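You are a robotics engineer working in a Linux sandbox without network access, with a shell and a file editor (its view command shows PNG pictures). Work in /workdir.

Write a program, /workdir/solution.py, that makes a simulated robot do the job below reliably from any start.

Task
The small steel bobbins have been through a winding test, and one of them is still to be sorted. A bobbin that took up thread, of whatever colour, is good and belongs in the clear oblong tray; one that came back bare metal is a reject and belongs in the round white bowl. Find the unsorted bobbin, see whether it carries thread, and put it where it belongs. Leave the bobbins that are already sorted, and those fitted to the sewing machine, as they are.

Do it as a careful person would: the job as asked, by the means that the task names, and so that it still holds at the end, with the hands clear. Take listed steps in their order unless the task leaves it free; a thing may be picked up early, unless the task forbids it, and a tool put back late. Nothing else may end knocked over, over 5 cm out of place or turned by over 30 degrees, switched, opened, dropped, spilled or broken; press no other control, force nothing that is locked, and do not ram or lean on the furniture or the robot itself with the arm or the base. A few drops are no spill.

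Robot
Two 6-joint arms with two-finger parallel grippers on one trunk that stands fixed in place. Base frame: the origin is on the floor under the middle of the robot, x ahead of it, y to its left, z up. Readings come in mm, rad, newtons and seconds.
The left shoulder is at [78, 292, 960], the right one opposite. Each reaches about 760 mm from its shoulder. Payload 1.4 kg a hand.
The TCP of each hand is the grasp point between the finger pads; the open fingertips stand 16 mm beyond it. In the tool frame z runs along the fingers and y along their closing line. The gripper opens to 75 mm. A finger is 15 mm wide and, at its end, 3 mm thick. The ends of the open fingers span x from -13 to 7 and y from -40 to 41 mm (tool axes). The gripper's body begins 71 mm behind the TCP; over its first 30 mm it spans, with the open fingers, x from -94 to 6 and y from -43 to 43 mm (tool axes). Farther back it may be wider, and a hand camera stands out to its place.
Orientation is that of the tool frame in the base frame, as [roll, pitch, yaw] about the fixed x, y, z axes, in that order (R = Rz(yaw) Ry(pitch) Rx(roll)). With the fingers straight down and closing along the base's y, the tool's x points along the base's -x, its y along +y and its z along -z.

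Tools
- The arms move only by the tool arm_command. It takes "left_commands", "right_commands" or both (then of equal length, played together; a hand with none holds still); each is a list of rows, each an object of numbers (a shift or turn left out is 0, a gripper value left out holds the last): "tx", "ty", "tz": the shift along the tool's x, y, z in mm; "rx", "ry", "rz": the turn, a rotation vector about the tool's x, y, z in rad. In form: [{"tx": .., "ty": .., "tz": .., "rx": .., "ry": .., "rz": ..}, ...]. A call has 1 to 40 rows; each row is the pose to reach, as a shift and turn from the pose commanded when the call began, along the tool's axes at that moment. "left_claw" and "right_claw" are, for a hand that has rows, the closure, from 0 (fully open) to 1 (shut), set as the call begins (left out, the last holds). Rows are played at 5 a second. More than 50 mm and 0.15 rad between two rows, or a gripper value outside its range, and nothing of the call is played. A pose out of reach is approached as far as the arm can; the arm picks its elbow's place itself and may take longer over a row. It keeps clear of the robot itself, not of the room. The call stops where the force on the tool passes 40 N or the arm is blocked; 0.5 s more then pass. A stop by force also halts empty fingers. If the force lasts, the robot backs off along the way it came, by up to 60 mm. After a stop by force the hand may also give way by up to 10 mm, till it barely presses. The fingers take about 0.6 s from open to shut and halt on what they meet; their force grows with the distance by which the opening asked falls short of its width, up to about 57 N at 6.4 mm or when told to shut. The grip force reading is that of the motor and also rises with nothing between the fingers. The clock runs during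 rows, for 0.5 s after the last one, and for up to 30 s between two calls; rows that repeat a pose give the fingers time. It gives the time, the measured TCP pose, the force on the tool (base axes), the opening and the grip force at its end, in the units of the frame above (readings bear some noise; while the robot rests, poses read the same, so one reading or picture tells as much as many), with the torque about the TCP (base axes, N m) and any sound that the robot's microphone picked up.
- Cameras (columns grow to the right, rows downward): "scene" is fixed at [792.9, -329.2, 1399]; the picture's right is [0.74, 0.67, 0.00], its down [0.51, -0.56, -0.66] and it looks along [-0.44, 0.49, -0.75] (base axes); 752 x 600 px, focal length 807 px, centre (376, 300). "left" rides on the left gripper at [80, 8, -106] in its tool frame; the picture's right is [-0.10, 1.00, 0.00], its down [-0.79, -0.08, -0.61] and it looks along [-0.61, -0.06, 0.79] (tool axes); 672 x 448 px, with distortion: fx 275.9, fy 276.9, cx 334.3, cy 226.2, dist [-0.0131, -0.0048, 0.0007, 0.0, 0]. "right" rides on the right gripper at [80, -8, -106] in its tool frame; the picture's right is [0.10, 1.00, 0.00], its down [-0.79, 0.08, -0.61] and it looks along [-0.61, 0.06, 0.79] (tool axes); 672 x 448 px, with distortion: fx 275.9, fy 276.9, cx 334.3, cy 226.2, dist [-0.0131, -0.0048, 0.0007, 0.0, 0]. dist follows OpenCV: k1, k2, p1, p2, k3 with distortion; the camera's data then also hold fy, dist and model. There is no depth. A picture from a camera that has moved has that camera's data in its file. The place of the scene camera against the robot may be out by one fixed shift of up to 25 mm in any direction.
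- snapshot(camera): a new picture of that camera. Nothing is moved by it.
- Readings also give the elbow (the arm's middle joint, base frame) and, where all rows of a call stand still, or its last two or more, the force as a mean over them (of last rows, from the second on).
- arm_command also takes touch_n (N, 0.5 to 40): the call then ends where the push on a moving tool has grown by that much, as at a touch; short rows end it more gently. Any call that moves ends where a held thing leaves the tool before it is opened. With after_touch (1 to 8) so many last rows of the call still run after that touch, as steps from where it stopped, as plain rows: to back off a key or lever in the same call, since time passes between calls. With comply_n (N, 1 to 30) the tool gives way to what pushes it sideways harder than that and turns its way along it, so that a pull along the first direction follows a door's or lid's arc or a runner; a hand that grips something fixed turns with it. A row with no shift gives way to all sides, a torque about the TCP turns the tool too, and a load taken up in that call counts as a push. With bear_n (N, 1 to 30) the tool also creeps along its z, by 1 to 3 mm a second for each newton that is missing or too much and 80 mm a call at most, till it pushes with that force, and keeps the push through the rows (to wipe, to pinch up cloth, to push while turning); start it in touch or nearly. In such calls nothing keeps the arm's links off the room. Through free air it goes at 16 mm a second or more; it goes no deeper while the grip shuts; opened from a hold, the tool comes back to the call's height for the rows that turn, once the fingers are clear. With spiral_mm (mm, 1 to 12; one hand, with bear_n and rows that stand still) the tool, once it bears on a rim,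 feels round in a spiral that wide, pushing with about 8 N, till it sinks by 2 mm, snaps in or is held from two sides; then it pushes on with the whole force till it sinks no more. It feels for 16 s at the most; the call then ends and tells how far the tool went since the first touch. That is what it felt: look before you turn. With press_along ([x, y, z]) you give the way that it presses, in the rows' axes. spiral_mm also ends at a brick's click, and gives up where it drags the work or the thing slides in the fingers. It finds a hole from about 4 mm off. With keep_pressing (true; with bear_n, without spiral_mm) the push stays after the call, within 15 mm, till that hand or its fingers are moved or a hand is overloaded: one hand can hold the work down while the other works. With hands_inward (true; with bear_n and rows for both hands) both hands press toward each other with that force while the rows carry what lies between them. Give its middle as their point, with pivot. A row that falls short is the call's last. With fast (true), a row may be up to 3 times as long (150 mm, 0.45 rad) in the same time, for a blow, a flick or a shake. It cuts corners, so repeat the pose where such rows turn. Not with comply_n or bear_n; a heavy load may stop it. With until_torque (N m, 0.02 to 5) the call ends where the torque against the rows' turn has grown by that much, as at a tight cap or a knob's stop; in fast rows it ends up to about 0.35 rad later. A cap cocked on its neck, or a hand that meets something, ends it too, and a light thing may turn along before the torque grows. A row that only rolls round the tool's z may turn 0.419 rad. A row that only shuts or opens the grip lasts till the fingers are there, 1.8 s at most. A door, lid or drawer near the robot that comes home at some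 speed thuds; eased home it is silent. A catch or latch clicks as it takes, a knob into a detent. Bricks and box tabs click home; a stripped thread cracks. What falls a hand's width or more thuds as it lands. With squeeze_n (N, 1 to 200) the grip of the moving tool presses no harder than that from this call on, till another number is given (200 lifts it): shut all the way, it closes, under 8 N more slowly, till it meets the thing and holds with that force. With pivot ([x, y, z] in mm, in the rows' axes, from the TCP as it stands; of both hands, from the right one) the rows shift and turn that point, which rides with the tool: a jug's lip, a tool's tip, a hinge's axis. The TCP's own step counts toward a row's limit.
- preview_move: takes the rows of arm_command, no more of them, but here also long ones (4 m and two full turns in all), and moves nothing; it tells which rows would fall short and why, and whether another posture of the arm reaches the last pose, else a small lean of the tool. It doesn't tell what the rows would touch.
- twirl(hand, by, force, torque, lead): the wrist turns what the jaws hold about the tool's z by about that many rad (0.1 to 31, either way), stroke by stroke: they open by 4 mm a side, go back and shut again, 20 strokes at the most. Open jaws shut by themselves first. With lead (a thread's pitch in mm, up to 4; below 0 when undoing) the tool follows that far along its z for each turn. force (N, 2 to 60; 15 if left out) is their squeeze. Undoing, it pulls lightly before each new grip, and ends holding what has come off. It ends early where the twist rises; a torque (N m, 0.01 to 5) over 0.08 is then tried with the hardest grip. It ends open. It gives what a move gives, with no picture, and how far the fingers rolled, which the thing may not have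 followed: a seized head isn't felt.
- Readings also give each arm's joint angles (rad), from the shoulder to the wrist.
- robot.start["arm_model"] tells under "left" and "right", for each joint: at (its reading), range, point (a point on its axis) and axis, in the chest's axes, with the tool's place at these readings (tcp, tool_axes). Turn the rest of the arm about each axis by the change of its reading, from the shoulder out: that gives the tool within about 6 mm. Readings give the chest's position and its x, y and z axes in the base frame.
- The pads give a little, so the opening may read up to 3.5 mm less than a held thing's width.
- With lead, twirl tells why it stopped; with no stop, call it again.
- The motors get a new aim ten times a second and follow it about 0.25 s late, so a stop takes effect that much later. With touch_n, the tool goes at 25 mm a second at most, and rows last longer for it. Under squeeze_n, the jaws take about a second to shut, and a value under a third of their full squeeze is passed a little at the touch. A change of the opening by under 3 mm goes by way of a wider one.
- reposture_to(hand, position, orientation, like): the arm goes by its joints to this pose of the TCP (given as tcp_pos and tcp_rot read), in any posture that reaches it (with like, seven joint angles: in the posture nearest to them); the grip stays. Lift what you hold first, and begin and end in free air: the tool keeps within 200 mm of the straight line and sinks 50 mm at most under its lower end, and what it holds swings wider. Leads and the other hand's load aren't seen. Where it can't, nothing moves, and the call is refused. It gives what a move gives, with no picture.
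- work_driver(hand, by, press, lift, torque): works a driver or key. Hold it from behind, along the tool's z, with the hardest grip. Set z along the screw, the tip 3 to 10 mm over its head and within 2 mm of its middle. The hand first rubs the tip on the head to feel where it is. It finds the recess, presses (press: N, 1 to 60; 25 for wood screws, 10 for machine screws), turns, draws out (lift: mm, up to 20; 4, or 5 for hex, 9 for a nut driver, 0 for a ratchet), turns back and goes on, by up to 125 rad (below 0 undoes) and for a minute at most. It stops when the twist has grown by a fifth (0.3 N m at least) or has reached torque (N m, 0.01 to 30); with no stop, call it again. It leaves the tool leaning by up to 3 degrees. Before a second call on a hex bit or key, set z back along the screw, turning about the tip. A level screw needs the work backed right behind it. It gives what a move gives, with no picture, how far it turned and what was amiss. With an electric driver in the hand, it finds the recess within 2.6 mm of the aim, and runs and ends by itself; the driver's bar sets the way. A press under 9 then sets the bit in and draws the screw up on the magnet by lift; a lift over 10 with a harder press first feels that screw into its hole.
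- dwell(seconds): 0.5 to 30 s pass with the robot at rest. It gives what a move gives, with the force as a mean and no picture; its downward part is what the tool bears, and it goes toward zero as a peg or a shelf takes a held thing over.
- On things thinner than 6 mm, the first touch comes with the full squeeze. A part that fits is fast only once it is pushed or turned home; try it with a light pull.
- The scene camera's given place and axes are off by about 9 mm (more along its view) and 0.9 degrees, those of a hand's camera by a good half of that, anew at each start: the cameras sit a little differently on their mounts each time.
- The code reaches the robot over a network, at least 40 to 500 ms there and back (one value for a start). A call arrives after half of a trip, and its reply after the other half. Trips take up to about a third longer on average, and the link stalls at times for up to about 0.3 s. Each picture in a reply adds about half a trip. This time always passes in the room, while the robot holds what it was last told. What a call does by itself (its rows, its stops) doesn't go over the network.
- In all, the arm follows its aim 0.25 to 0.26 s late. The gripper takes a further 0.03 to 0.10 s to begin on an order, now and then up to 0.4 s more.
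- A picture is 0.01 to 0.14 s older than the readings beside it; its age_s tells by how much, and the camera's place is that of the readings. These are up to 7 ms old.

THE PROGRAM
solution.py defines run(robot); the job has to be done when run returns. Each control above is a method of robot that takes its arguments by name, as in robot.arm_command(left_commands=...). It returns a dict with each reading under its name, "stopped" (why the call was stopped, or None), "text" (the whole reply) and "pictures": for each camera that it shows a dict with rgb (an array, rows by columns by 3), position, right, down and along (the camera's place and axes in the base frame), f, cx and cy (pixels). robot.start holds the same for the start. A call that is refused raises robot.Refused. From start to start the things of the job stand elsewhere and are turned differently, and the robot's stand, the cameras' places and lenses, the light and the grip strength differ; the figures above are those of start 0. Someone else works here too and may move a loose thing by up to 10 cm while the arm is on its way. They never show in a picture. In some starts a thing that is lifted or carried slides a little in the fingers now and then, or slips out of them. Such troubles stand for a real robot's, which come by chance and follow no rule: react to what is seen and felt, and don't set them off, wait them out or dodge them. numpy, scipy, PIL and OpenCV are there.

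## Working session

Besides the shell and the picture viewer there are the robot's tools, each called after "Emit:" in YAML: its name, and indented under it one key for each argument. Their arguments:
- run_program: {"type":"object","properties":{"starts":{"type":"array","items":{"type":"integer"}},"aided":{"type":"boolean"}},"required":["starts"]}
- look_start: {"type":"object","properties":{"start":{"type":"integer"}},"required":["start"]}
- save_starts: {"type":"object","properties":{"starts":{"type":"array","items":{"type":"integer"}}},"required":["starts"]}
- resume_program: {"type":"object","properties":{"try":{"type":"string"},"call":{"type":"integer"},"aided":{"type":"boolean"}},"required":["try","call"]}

Start 0 reads:
t: 0.0
left_tcp_pos: [361.6, 154.9, 948.2]
left_tcp_rot: [-3.133, 0.0, 3.136]
left_force: [0.0, 0.1, 0.1]
left_wrist_torque: [-0.02, -0.01, -0.01]
left_opening: 75.1
left_grasp_force: 0.0
left_joint angles: [0.394, 0.398, 0.0, 1.473, 1.269, 1.564, 0.389]
left_elbow: [173.2, 253.6, 1201.8]
right_tcp_pos: [309.8, -125.5, 984.1]
right_tcp_rot: [-3.14, 0.005, -3.14]
right_force: [-0.9, 0.3, 1.7]
right_wrist_torque: [0.04, 0.0, -0.02]
right_opening: 75.0
right_grasp_force: 0.1
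right_joint angles: [0.539, 0.264, 0.0, 1.508, 1.365, 1.576, 0.536]
right_elbow: [133.5, -255.7, 1214.5]
chest position: [-0.1, 0.1, 959.9]
chest axes: [[1.0, -0.0002, 0.0], [0.0002, 1.0, 0.0], [0.0, 0.0, 1.0]]
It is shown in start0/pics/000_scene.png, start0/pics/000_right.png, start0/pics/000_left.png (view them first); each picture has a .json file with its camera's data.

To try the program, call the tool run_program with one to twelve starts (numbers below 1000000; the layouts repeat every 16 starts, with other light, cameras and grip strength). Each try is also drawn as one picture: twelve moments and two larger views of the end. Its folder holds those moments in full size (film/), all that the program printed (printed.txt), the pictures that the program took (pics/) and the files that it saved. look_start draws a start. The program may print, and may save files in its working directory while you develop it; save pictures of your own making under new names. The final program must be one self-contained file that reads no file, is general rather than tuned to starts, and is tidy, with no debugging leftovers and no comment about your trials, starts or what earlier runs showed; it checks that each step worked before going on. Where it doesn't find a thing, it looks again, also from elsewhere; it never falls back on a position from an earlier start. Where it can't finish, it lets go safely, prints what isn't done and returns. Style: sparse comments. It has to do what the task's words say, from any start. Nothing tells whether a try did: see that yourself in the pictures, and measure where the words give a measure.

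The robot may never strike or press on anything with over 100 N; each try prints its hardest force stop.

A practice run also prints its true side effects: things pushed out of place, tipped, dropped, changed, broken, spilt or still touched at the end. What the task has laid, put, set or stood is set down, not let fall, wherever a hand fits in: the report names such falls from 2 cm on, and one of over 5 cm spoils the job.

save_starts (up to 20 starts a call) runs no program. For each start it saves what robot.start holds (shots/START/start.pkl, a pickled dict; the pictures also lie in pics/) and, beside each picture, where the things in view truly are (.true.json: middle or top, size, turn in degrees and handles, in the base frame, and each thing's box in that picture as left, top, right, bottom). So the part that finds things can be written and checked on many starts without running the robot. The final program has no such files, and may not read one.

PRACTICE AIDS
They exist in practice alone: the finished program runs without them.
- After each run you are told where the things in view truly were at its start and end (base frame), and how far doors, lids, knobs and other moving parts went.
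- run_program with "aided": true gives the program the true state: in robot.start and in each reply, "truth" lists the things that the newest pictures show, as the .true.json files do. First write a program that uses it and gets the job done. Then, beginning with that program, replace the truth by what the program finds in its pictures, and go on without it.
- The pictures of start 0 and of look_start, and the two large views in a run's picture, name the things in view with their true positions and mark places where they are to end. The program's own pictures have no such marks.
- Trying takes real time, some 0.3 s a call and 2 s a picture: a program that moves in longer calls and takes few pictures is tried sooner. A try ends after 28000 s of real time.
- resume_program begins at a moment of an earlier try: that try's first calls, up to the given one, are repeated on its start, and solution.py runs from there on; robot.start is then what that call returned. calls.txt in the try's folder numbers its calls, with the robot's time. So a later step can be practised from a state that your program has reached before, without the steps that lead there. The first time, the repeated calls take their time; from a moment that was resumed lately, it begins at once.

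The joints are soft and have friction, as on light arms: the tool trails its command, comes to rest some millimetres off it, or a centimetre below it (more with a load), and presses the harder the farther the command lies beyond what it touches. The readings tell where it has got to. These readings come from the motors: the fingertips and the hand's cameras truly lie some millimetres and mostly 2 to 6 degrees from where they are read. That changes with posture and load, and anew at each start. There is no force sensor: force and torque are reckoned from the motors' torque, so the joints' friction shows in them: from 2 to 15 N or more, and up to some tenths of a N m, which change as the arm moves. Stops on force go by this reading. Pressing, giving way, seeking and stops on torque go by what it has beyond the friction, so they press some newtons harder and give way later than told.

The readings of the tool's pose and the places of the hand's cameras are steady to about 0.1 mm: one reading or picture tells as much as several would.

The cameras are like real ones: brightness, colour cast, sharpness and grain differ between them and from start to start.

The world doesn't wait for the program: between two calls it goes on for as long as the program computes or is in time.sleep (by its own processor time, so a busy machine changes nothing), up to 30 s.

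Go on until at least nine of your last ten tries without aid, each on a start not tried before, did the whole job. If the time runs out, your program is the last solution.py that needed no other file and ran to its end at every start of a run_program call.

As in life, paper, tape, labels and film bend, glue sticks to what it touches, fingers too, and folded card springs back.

```bash
cd /workdir; ls -laR . | head -50; cat start0/pics/*.json; nproc; free -g
```

```text
.:
total 16
drwxr-xr-x  4 agent agent 4096 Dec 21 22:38 .
drwxr-xr-x 22 root  root  4096 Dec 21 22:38 ..
drwxr-xr-x  2 agent agent 4096 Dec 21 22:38 pics
drwxr-xr-x  3 agent agent 4096 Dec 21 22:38 start0

./pics:
total 8
drwxr-xr-x 2 agent agent 4096 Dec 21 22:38 .
drwxr-xr-x 4 agent agent 4096 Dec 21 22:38 ..

./start0:
total 12
drwxr-xr-x 3 agent agent 4096 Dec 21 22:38 .
drwxr-xr-x 4 agent agent 4096 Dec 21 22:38 ..
drwxr-xr-x 2 agent agent 4096 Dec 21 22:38 pics

./start0/pics:
total 1232
drwxr-xr-x 2 agent agent   4096 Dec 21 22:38 .
drwxr-xr-x 3 agent agent   4096 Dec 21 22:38 ..
-rw-r--r-- 1 agent agent    274 Jan  1  1970 000_left.json
-rw-r--r-- 1 agent agent 348875 Jan  1  1970 000_left.png
-rw-r--r-- 1 agent agent    273 Jan  1  1970 000_right.json
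-rw-r--r-- 1 agent agent 355203 Jan  1  1970 000_right.png
-rw-r--r-- 1 agent agent    194 Jan  1  1970 000_scene.json
-rw-r--r-- 1 agent agent 528574 Jan  1  1970 000_scene.png
{"position": [281.6, 164.5, 1055.7], "right": [0.1028, 0.9947, -0.0085], "down": [0.7866, -0.0761, 0.6127], "along": [0.6089, -0.0696, -0.7902], "f": 275.9, "cx": 334.3, "cy": 226.2, "fy": 276.9, "dist": [-0.0131, -0.0048, 0.0007, 0.0, 0], "model": "radial", "age_s": 0.046}{"position": [229.4, -132.9, 1089.5], "right": [-0.0994, 0.995, -0.0032], "down": [0.7833, 0.0802, 0.6165], "along": [0.6136, 0.0589, -0.7874], "f": 275.9, "cx": 334.3, "cy": 226.2, "fy": 276.9, "dist": [-0.0131, -0.0048, 0.0007, 0.0, 0], "model": "radial", "age_s": 0.043}{"position": [792.9, -329.2, 1399.0], "right": [0.7403, 0.6723, 0.0], "down": [0.5051, -0.5562, -0.66], "along": [-0.4437, 0.4886, -0.7513], "f": 807.4, "cx": 376.0, "cy": 300.0, "age_s": 0.082}2
               total        used        free      shared  buff/cache   available
Mem:               3           0           3           0           0           3
Swap:              0           0           0
```

View /workdir/start0/pics/000_scene.png

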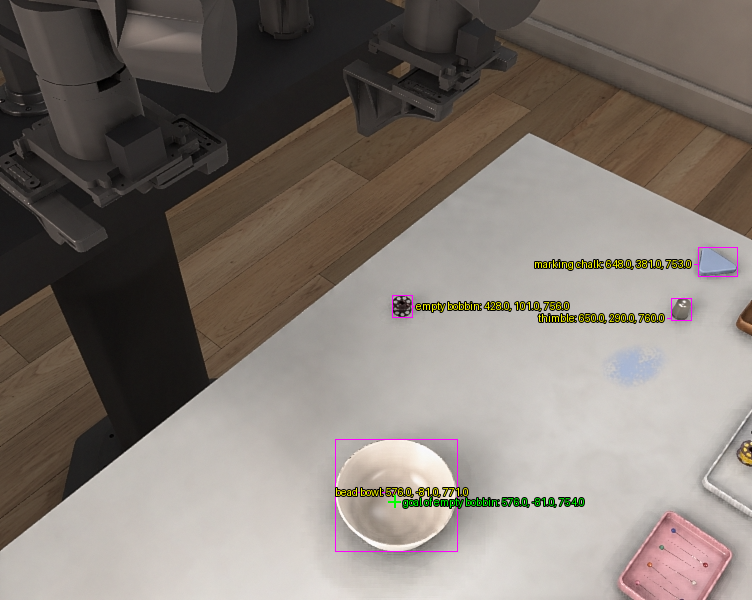

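View /workdir/start0/pics/000_right.png

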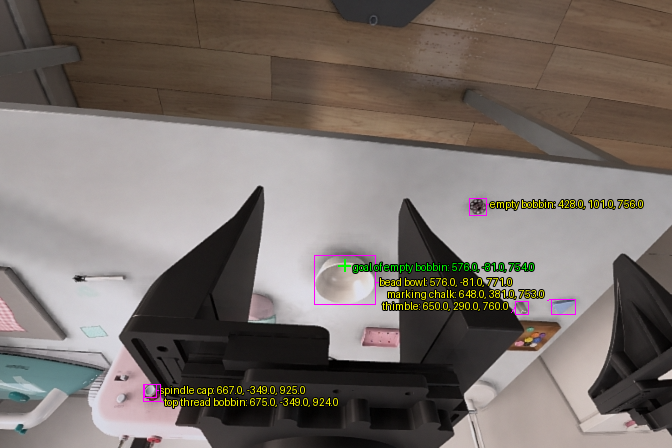

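View /workdir/start0/pics/000_left.png

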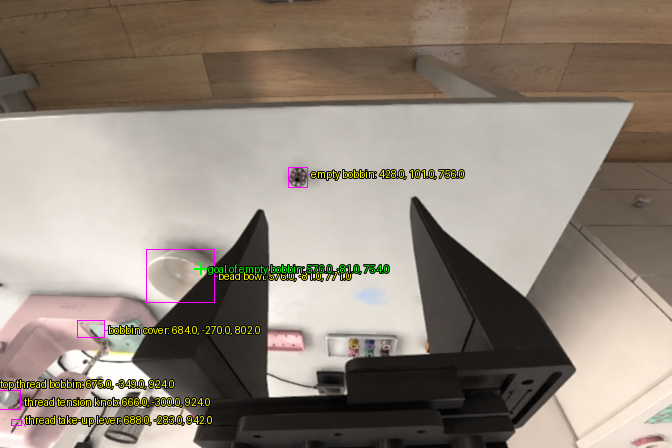

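Emit:
save_starts:
  starts: [0,1,2,3,4,5,6,7,8,9,10,11,12,13,14,15]

```text
shots/0: start.pkl, pics/000_scene.true.json, pics/000_right.true.json, pics/000_left.true.json
shots/1: start.pkl, pics/000_scene.true.json, pics/000_right.true.json, pics/000_left.true.json
shots/2: start.pkl, pics/000_scene.true.json, pics/000_right.true.json, pics/000_left.true.json
shots/3: start.pkl, pics/000_scene.true.json, pics/000_right.true.json, pics/000_left.true.json
shots/4: start.pkl, pics/000_scene.true.json, pics/000_right.true.json, pics/000_left.true.json
shots/5: start.pkl, pics/000_scene.true.json, pics/000_right.true.json, pics/000_left.true.json
shots/6: start.pkl, pics/000_scene.true.json, pics/000_right.true.json, pics/000_left.true.json
shots/7: start.pkl, pics/000_scene.true.json, pics/000_right.true.json, pics/000_left.true.json
shots/8: start.pkl, pics/000_scene.true.json, pics/000_right.true.json, pics/000_left.true.json
shots/9: start.pkl, pics/000_scene.true.json, pics/000_right.true.json, pics/000_left.true.json
shots/10: start.pkl, pics/000_scene.true.json, pics/000_right.true.json, pics/000_left.true.json
shots/11: start.pkl, pics/000_scene.true.json, pics/000_right.true.json, pics/000_left.true.json
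shots/12: start.pkl, pics/000_scene.true.json, pics/000_right.true.json, pics/000_left.true.json
shots/13: start.pkl, pics/000_scene.true.json, pics/000_right.true.json, pics/000_left.true.json
shots/14: start.pkl, pics/000_scene.true.json, pics/000_right.true.json, pics/000_left.true.json
shots/15: start.pkl, pics/000_scene.true.json, pics/000_right.true.json, pics/000_left.true.json
```

```bash
cd /workdir; ls -R shots/0; cat shots/0/pics/*.true.json; python3 -c "
import pickle
s=pickle.load(open('shots/0/start.pkl','rb'))
for k,v in s.items():
    if k=='pictures':
        for c,p in v.items(): print(c,{a:(b if a!='rgb' else b.shape) for a,b in p.items()})
    else: print(k,repr(v))
"; python3 -c "import cv2,scipy,numpy,sys;print(cv2.__version__,scipy.__version__,numpy.__version__,sys.version)"; pip list 2>/dev/null; which gcc g++
```

```text
shots/0:
pics
start.pkl

shots/0/pics:
000_left.json
000_left.png
000_left.true.json
000_right.json
000_right.png
000_right.true.json
000_scene.json
000_scene.png
000_scene.true.json
{"time_s": 0.0, "things": [{"name": "empty bobbin", "centre": [428.0, 101.0, 756.0], "size": [20.0, 20.0, 11.0], "yaw": -45.0, "tilt": 0, "foot_top_z": [750.0, 761.0], "box": [288, 167, 307, 187]}, {"name": "bead bowl", "top": [576.0, -81.0, 754.0], "size": [44.0, 44.0], "yaw": 51.0}, {"name": "bead bowl", "centre": [576.0, -81.0, 771.0], "size": [100.0, 98.0, 41.0], "yaw": 51.0, "tilt": 0, "foot_top_z": [750.0, 791.0], "box": [146, 249, 214, 302]}, {"name": "thimble", "centre": [650.0, 290.0, 760.0], "size": [18.0, 17.0, 21.0], "yaw": -90.0, "tilt": 0, "foot_top_z": [750.0, 771.0]}, {"name": "thread tension knob", "centre": [666.0, -300.0, 924.0], "handles": [[667.0, -300.0, 923.0]], "moves": "turns", "axis": [0.99, 0.0, -0.17], "pivot": [685.0, -300.0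, 920.0], "now": 135.0, "shut_open": [0.0, 270.0], "box": [-4, 390, 20, 409]}, {"name": "marking chalk", "centre": [648.0, 381.0, 753.0], "size": [43.0, 39.0, 7.0], "yaw": -70.0, "tilt": 0, "foot_top_z": [750.0, 757.0]}, {"name": "thread take-up lever", "centre": [688.0, -283.0, 942.0], "moves": "turns", "axis": [0.0, -1.0, 0.0], "pivot": [711.0, -283.0, 921.0], "now": 0.0, "shut_open": [0.0, 60.0], "box": [11, 419, 21, 425]}, {"name": "spindle cap", "centre": [667.0, -349.0, 925.0], "size": [14.0, 14.0, 4.0], "yaw": -90.0, "tilt": 80, "foot_top_z": [918.0, 933.0]}, {"name": "top thread bobbin", "centre": [675.0, -349.0, 924.0], "size": [20.0, 20.0, 11.0], "yaw": -90.0, "tilt": 80, "foot_top_z": [912.0, 935.0], "box": [-12, 391, -5, 405]}, {"name": "bobbin cover", "centre": [684.0, -270.0, 802.0], "handles": [[665.0, -270.0, 802.0]], "moves": "slides", "axis": [-1.0, 0.0, 0.0], "now": 0.0, "shut_open": [0.0, 34.0], "box": [77, 320, 104, 337]}]}{"time_s": 0.0, "things": [{"name": "empty bobbin", "centre": [428.0, 101.0, 756.0], "size": [20.0, 20.0, 11.0], "yaw": -45.0, "tilt": 0, "foot_top_z": [750.0, 761.0], "box": [469, 198, 486, 215]}, {"name": "bead bowl", "top": [576.0, -81.0, 754.0], "size": [44.0, 44.0], "yaw": 51.0}, {"name": "bead bowl", "centre": [576.0, -81.0, 771.0], "size": [100.0, 98.0, 41.0], "yaw": 51.0, "tilt": 0, "foot_top_z": [750.0, 791.0], "box": [314, 255, 375, 304]}, {"name": "thimble", "centre": [650.0, 290.0, 760.0], "size": [18.0, 17.0, 21.0], "yaw": -90.0, "tilt": 0, "foot_top_z": [750.0, 771.0], "box": [515, 301, 528, 314]}, {"name": "thread tension knob", "centre": [666.0, -300.0, 924.0], "handles": [[667.0, -300.0, 923.0]], "moves": "turns", "axis": [0.99, 0.0, -0.17], "pivot": [685.0, -300.0, 920.0], "now": 135.0, "shut_open": [0.0, 270.0]},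 {"name": "marking chalk", "centre": [648.0, 381.0, 753.0], "size": [43.0, 39.0, 7.0], "yaw": -70.0, "tilt": 0, "foot_top_z": [750.0, 757.0], "box": [551, 299, 575, 314]}, {"name": "thread take-up lever", "centre": [688.0, -283.0, 942.0], "moves": "turns", "axis": [0.0, -1.0, 0.0], "pivot": [711.0, -283.0, 921.0], "now": 0.0, "shut_open": [0.0, 60.0]}, {"name": "spindle cap", "centre": [667.0, -349.0, 925.0], "size": [14.0, 14.0, 4.0], "yaw": -90.0, "tilt": 80, "foot_top_z": [918.0, 933.0], "box": [144, 384, 156, 397]}, {"name": "top thread bobbin", "centre": [675.0, -349.0, 924.0], "size": [20.0, 20.0, 11.0], "yaw": -90.0, "tilt": 80, "foot_top_z": [912.0, 935.0], "box": [143, 384, 160, 401]}, {"name": "bobbin cover", "centre": [684.0, -270.0, 802.0], "handles": [[665.0, -270.0, 802.0]], "moves": "slides", "axis": [-1.0, 0.0, 0.0], "now": 0.0, "shut_open": [0.0, 34.0]}]}{"time_s": 0.0, "things": [{"name": "empty bobbin", "centre": [428.0, 101.0, 756.0], "size": [20.0, 20.0, 11.0], "yaw": -45.0, "tilt": 0, "foot_top_z": [750.0, 761.0], "box": [392, 295, 412, 317]}, {"name": "bead bowl", "top": [576.0, -81.0, 754.0], "size": [44.0, 44.0], "yaw": 51.0}, {"name": "bead bowl", "centre": [576.0, -81.0, 771.0], "size": [100.0, 98.0, 41.0], "yaw": 51.0, "tilt": 0, "foot_top_z": [750.0, 791.0], "box": [335, 439, 457, 551]}, {"name": "thimble", "centre": [650.0, 290.0, 760.0], "size": [18.0, 17.0, 21.0], "yaw": -90.0, "tilt": 0, "foot_top_z": [750.0, 771.0], "box": [671, 298, 691, 320]}, {"name": "thread tension knob", "centre": [666.0, -300.0, 924.0], "handles": [[667.0, -300.0, 923.0]], "moves": "turns", "axis": [0.99, 0.0, -0.17], "pivot": [685.0, -300.0, 920.0], "now": 135.0, "shut_open": [0.0, 270.0]}, {"name": "marking chalk", "centre": [648.0, 381.0, 753.0], "size": [43.0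, 39.0, 7.0], "yaw": -70.0, "tilt": 0, "foot_top_z": [750.0, 757.0], "box": [698, 247, 737, 276]}, {"name": "thread take-up lever", "centre": [688.0, -283.0, 942.0], "moves": "turns", "axis": [0.0, -1.0, 0.0], "pivot": [711.0, -283.0, 921.0], "now": 0.0, "shut_open": [0.0, 60.0]}, {"name": "spindle cap", "centre": [667.0, -349.0, 925.0], "size": [14.0, 14.0, 4.0], "yaw": -90.0, "tilt": 80, "foot_top_z": [918.0, 933.0]}, {"name": "top thread bobbin", "centre": [675.0, -349.0, 924.0], "size": [20.0, 20.0, 11.0], "yaw": -90.0, "tilt": 80, "foot_top_z": [912.0, 935.0]}, {"name": "bobbin cover", "centre": [684.0, -270.0, 802.0], "handles": [[665.0, -270.0, 802.0]], "moves": "slides", "axis": [-1.0, 0.0, 0.0], "now": 0.0, "shut_open": [0.0, 34.0]}]}stopped None
text 't: 0.0\nleft_tcp_pos: [361.6, 154.9, 948.2]\nleft_tcp_rot: [-3.133, 0.0, 3.136]\nleft_force: [0.0, 0.1, 0.1]\nleft_wrist_torque: [-0.02, -0.01, -0.01]\nleft_opening: 75.1\nleft_grasp_force: 0.0\nleft_joint angles: [0.394, 0.398, 0.0, 1.473, 1.269, 1.564, 0.389]\nleft_elbow: [173.2, 253.6, 1201.8]\nright_tcp_pos: [309.8, -125.5, 984.1]\nright_tcp_rot: [-3.14, 0.005, -3.14]\nright_force: [-0.9, 0.3, 1.7]\nright_wrist_torque: [0.04, 0.0, -0.02]\nright_opening: 75.0\nright_grasp_force: 0.1\nright_joint angles: [0.539, 0.264, 0.0, 1.508, 1.365, 1.576, 0.536]\nright_elbow: [133.5, -255.7, 1214.5]\nchest position: [-0.1, 0.1, 959.9]\nchest axes: [[1.0, -0.0002, 0.0], [0.0002, 1.0, 0.0], [0.0, 0.0, 1.0]]'
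t 0.0
left_tcp_pos [361.6, 154.9, 948.2]
left_tcp_rot [-3.133, 0.0, 3.136]
left_force [0.0, 0.1, 0.1]
left_wrist_torque [-0.02, -0.01, -0.01]
left_opening 75.1
left_grasp_force 0.0
left_joint angles [0.394, 0.398, 0.0, 1.473, 1.269, 1.564, 0.389]
left_elbow [173.2, 253.6, 1201.8]
right_tcp_pos [309.8, -125.5, 984.1]
right_tcp_rot [-3.14, 0.005, -3.14]
right_force [-0.9, 0.3, 1.7]
right_wrist_torque [0.04, 0.0, -0.02]
right_opening 75.0
right_grasp_force 0.1
right_joint angles [0.539, 0.264, 0.0, 1.508, 1.365, 1.576, 0.536]
right_elbow [133.5, -255.7, 1214.5]
chest position [-0.1, 0.1, 959.9]
chest axes [[1.0, -0.0002, 0.0], [0.0002, 1.0, 0.0], [0.0, 0.0, 1.0]]
scene {'position': array([ 792.9, -329.2, 1399. ]), 'right': array([0.7403, 0.6723, 0.    ]), 'down': array([ 0.5051, -0.5562, -0.66  ]), 'along': array([-0.4437,  0.4886, -0.7513]), 'f': 807.4, 'cx': 376.0, 'cy': 300.0, 'age_s': 0.082, 'rgb': (600, 752, 3)}
right {'position': array([ 229.4, -132.9, 1089.5]), 'right': array([-0.0994,  0.995 , -0.0032]), 'down': array([0.7833, 0.0802, 0.6165]), 'along': array([ 0.6136,  0.0589, -0.7874]), 'f': 275.9, 'cx': 334.3, 'cy': 226.2, 'fy': 276.9, 'dist': array([-0.0131, -0.0048,  0.0007,  0.    ,  0.    ]), 'model': 'radial', 'age_s': 0.043, 'rgb': (448, 672, 3)}
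left {'position': array([ 281.6,  164.5, 1055.7]), 'right': array([ 0.1028,  0.9947, -0.0085]), 'down': array([ 0.7866, -0.0761,  0.6127]), 'along': array([ 0.6089, -0.0696, -0.7902]), 'f': 275.9, 'cx': 334.3, 'cy': 226.2, 'fy': 276.9, 'dist': array([-0.0131, -0.0048,  0.0007,  0.    ,  0.    ]), 'model': 'radial', 'age_s': 0.046, 'rgb': (448, 672, 3)}
arm_model {'left': {'at': [0.39462, 0.39759, 0.0, 1.47253, 1.26833, 1.56312, 0.38973], 'range': [[-2.58309, 3.01942], [-1.53589, 2.05949], [0.0, 0.0], [0.03491, 3.05433], [-1.53589, 1.53589], [0.03491, 3.10669], [-2.05949, 2.05949]], 'point': [[60.0, 300.0, -40.9], [78.5, 292.3, 0.0], [78.5, 292.3, 0.0], [172.8, 253.0, 243.4], [405.3, 156.2, 228.5], [441.9, 140.9, 154.6], [405.5, 155.8, 119.2]], 'axis': [[0.0, 0.0, -1.0], [0.3845, 0.9231, 0.0], [0.0, 0.0, 0.0], [0.3845, 0.9231, 0.0], [0.3845, 0.9231, 0.0], [0.9231, -0.3845, 0.003], [0.0001, 0.0082, 1.0]], 'slides': [False, False, False, False, False, False, False], 'tcp': [361.5, 155.0, -11.8], 'tool_axes': [[-1.0, 0.005, 0.0001], [0.005, 1.0, -0.0082], [-0.0001, -0.0082, -1.0]]}, 'right': {'at': [0.53861, 0.26354, 0.0, 1.50849, 1.36555, 1.57551, 0.53651], 'range': [[-2.58309, 3.01942], [-1.53589, 2.05949], [0.0, 0.0], [0.03491, 3.05433], [-1.53589, 1.53589], [0.03491, 3.10669], [-2.05949, 2.05949]], 'point': [[60.0, -300.0, -40.9], [77.2, -289.7, 0.0], [77.2, -289.7, 0.0], [136.2, -254.4, 254.9], [352.6, -125.1, 264.7], [386.7, -104.8, 190.8], [353.0, -125.1, 155.4]], 'axis': [[0.0, 0.0, 1.0], [-0.513, 0.8584, 0.0], [0.0, 0.0, 0.0], [-0.513, 0.8584, 0.0], [-0.513, 0.8584, 0.0], [-0.8584, -0.513, -0.0039], [0.0058, -0.002, -1.0]], 'slides': [False, False, False, False, False, False, False], 'tcp': [309.8, -125.4, 24.1], 'tool_axes': [[-1.0, -0.0022, -0.0058], [-0.0022, 1.0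, -0.0021], [0.0058, -0.002, -1.0]]}}
4.12.0 1.16.1 2.3.5 3.13.15 (main, Aug  5 2026, 12:25:43) [GCC 15.3.0]which: no gcc in (/usr/local/sbin:/usr/local/bin:/usr/sbin:/usr/bin:/sbin:/bin)
which: no g++ in (/usr/local/sbin:/usr/local/bin:/usr/sbin:/usr/bin:/sbin:/bin)
```

```bash
cd /workdir; mkdir -p v; cat > mont.py <<'E'
import pickle,cv2,numpy as np,sys
def load(i): return pickle.load(open(f'shots/{i}/start.pkl','rb'))
if __name__=='__main__':
  for cam in ['scene','left','right']:
    for b in range(4):
        ims=[]
        for i in range(b*4,b*4+4):
            im=load(i)['pictures'][cam]['rgb'][:,:,::-1].copy()
            cv2.putText(im,str(i),(10,30),0,1,(0,255,255),2)
            ims.append(im)
        cv2.imwrite(f'v/{cam}{b}.png',np.vstack([np.hstack(ims[:2]),np.hstack(ims[2:])]))
E
python3 mont.py
```

```text
(no output)
```

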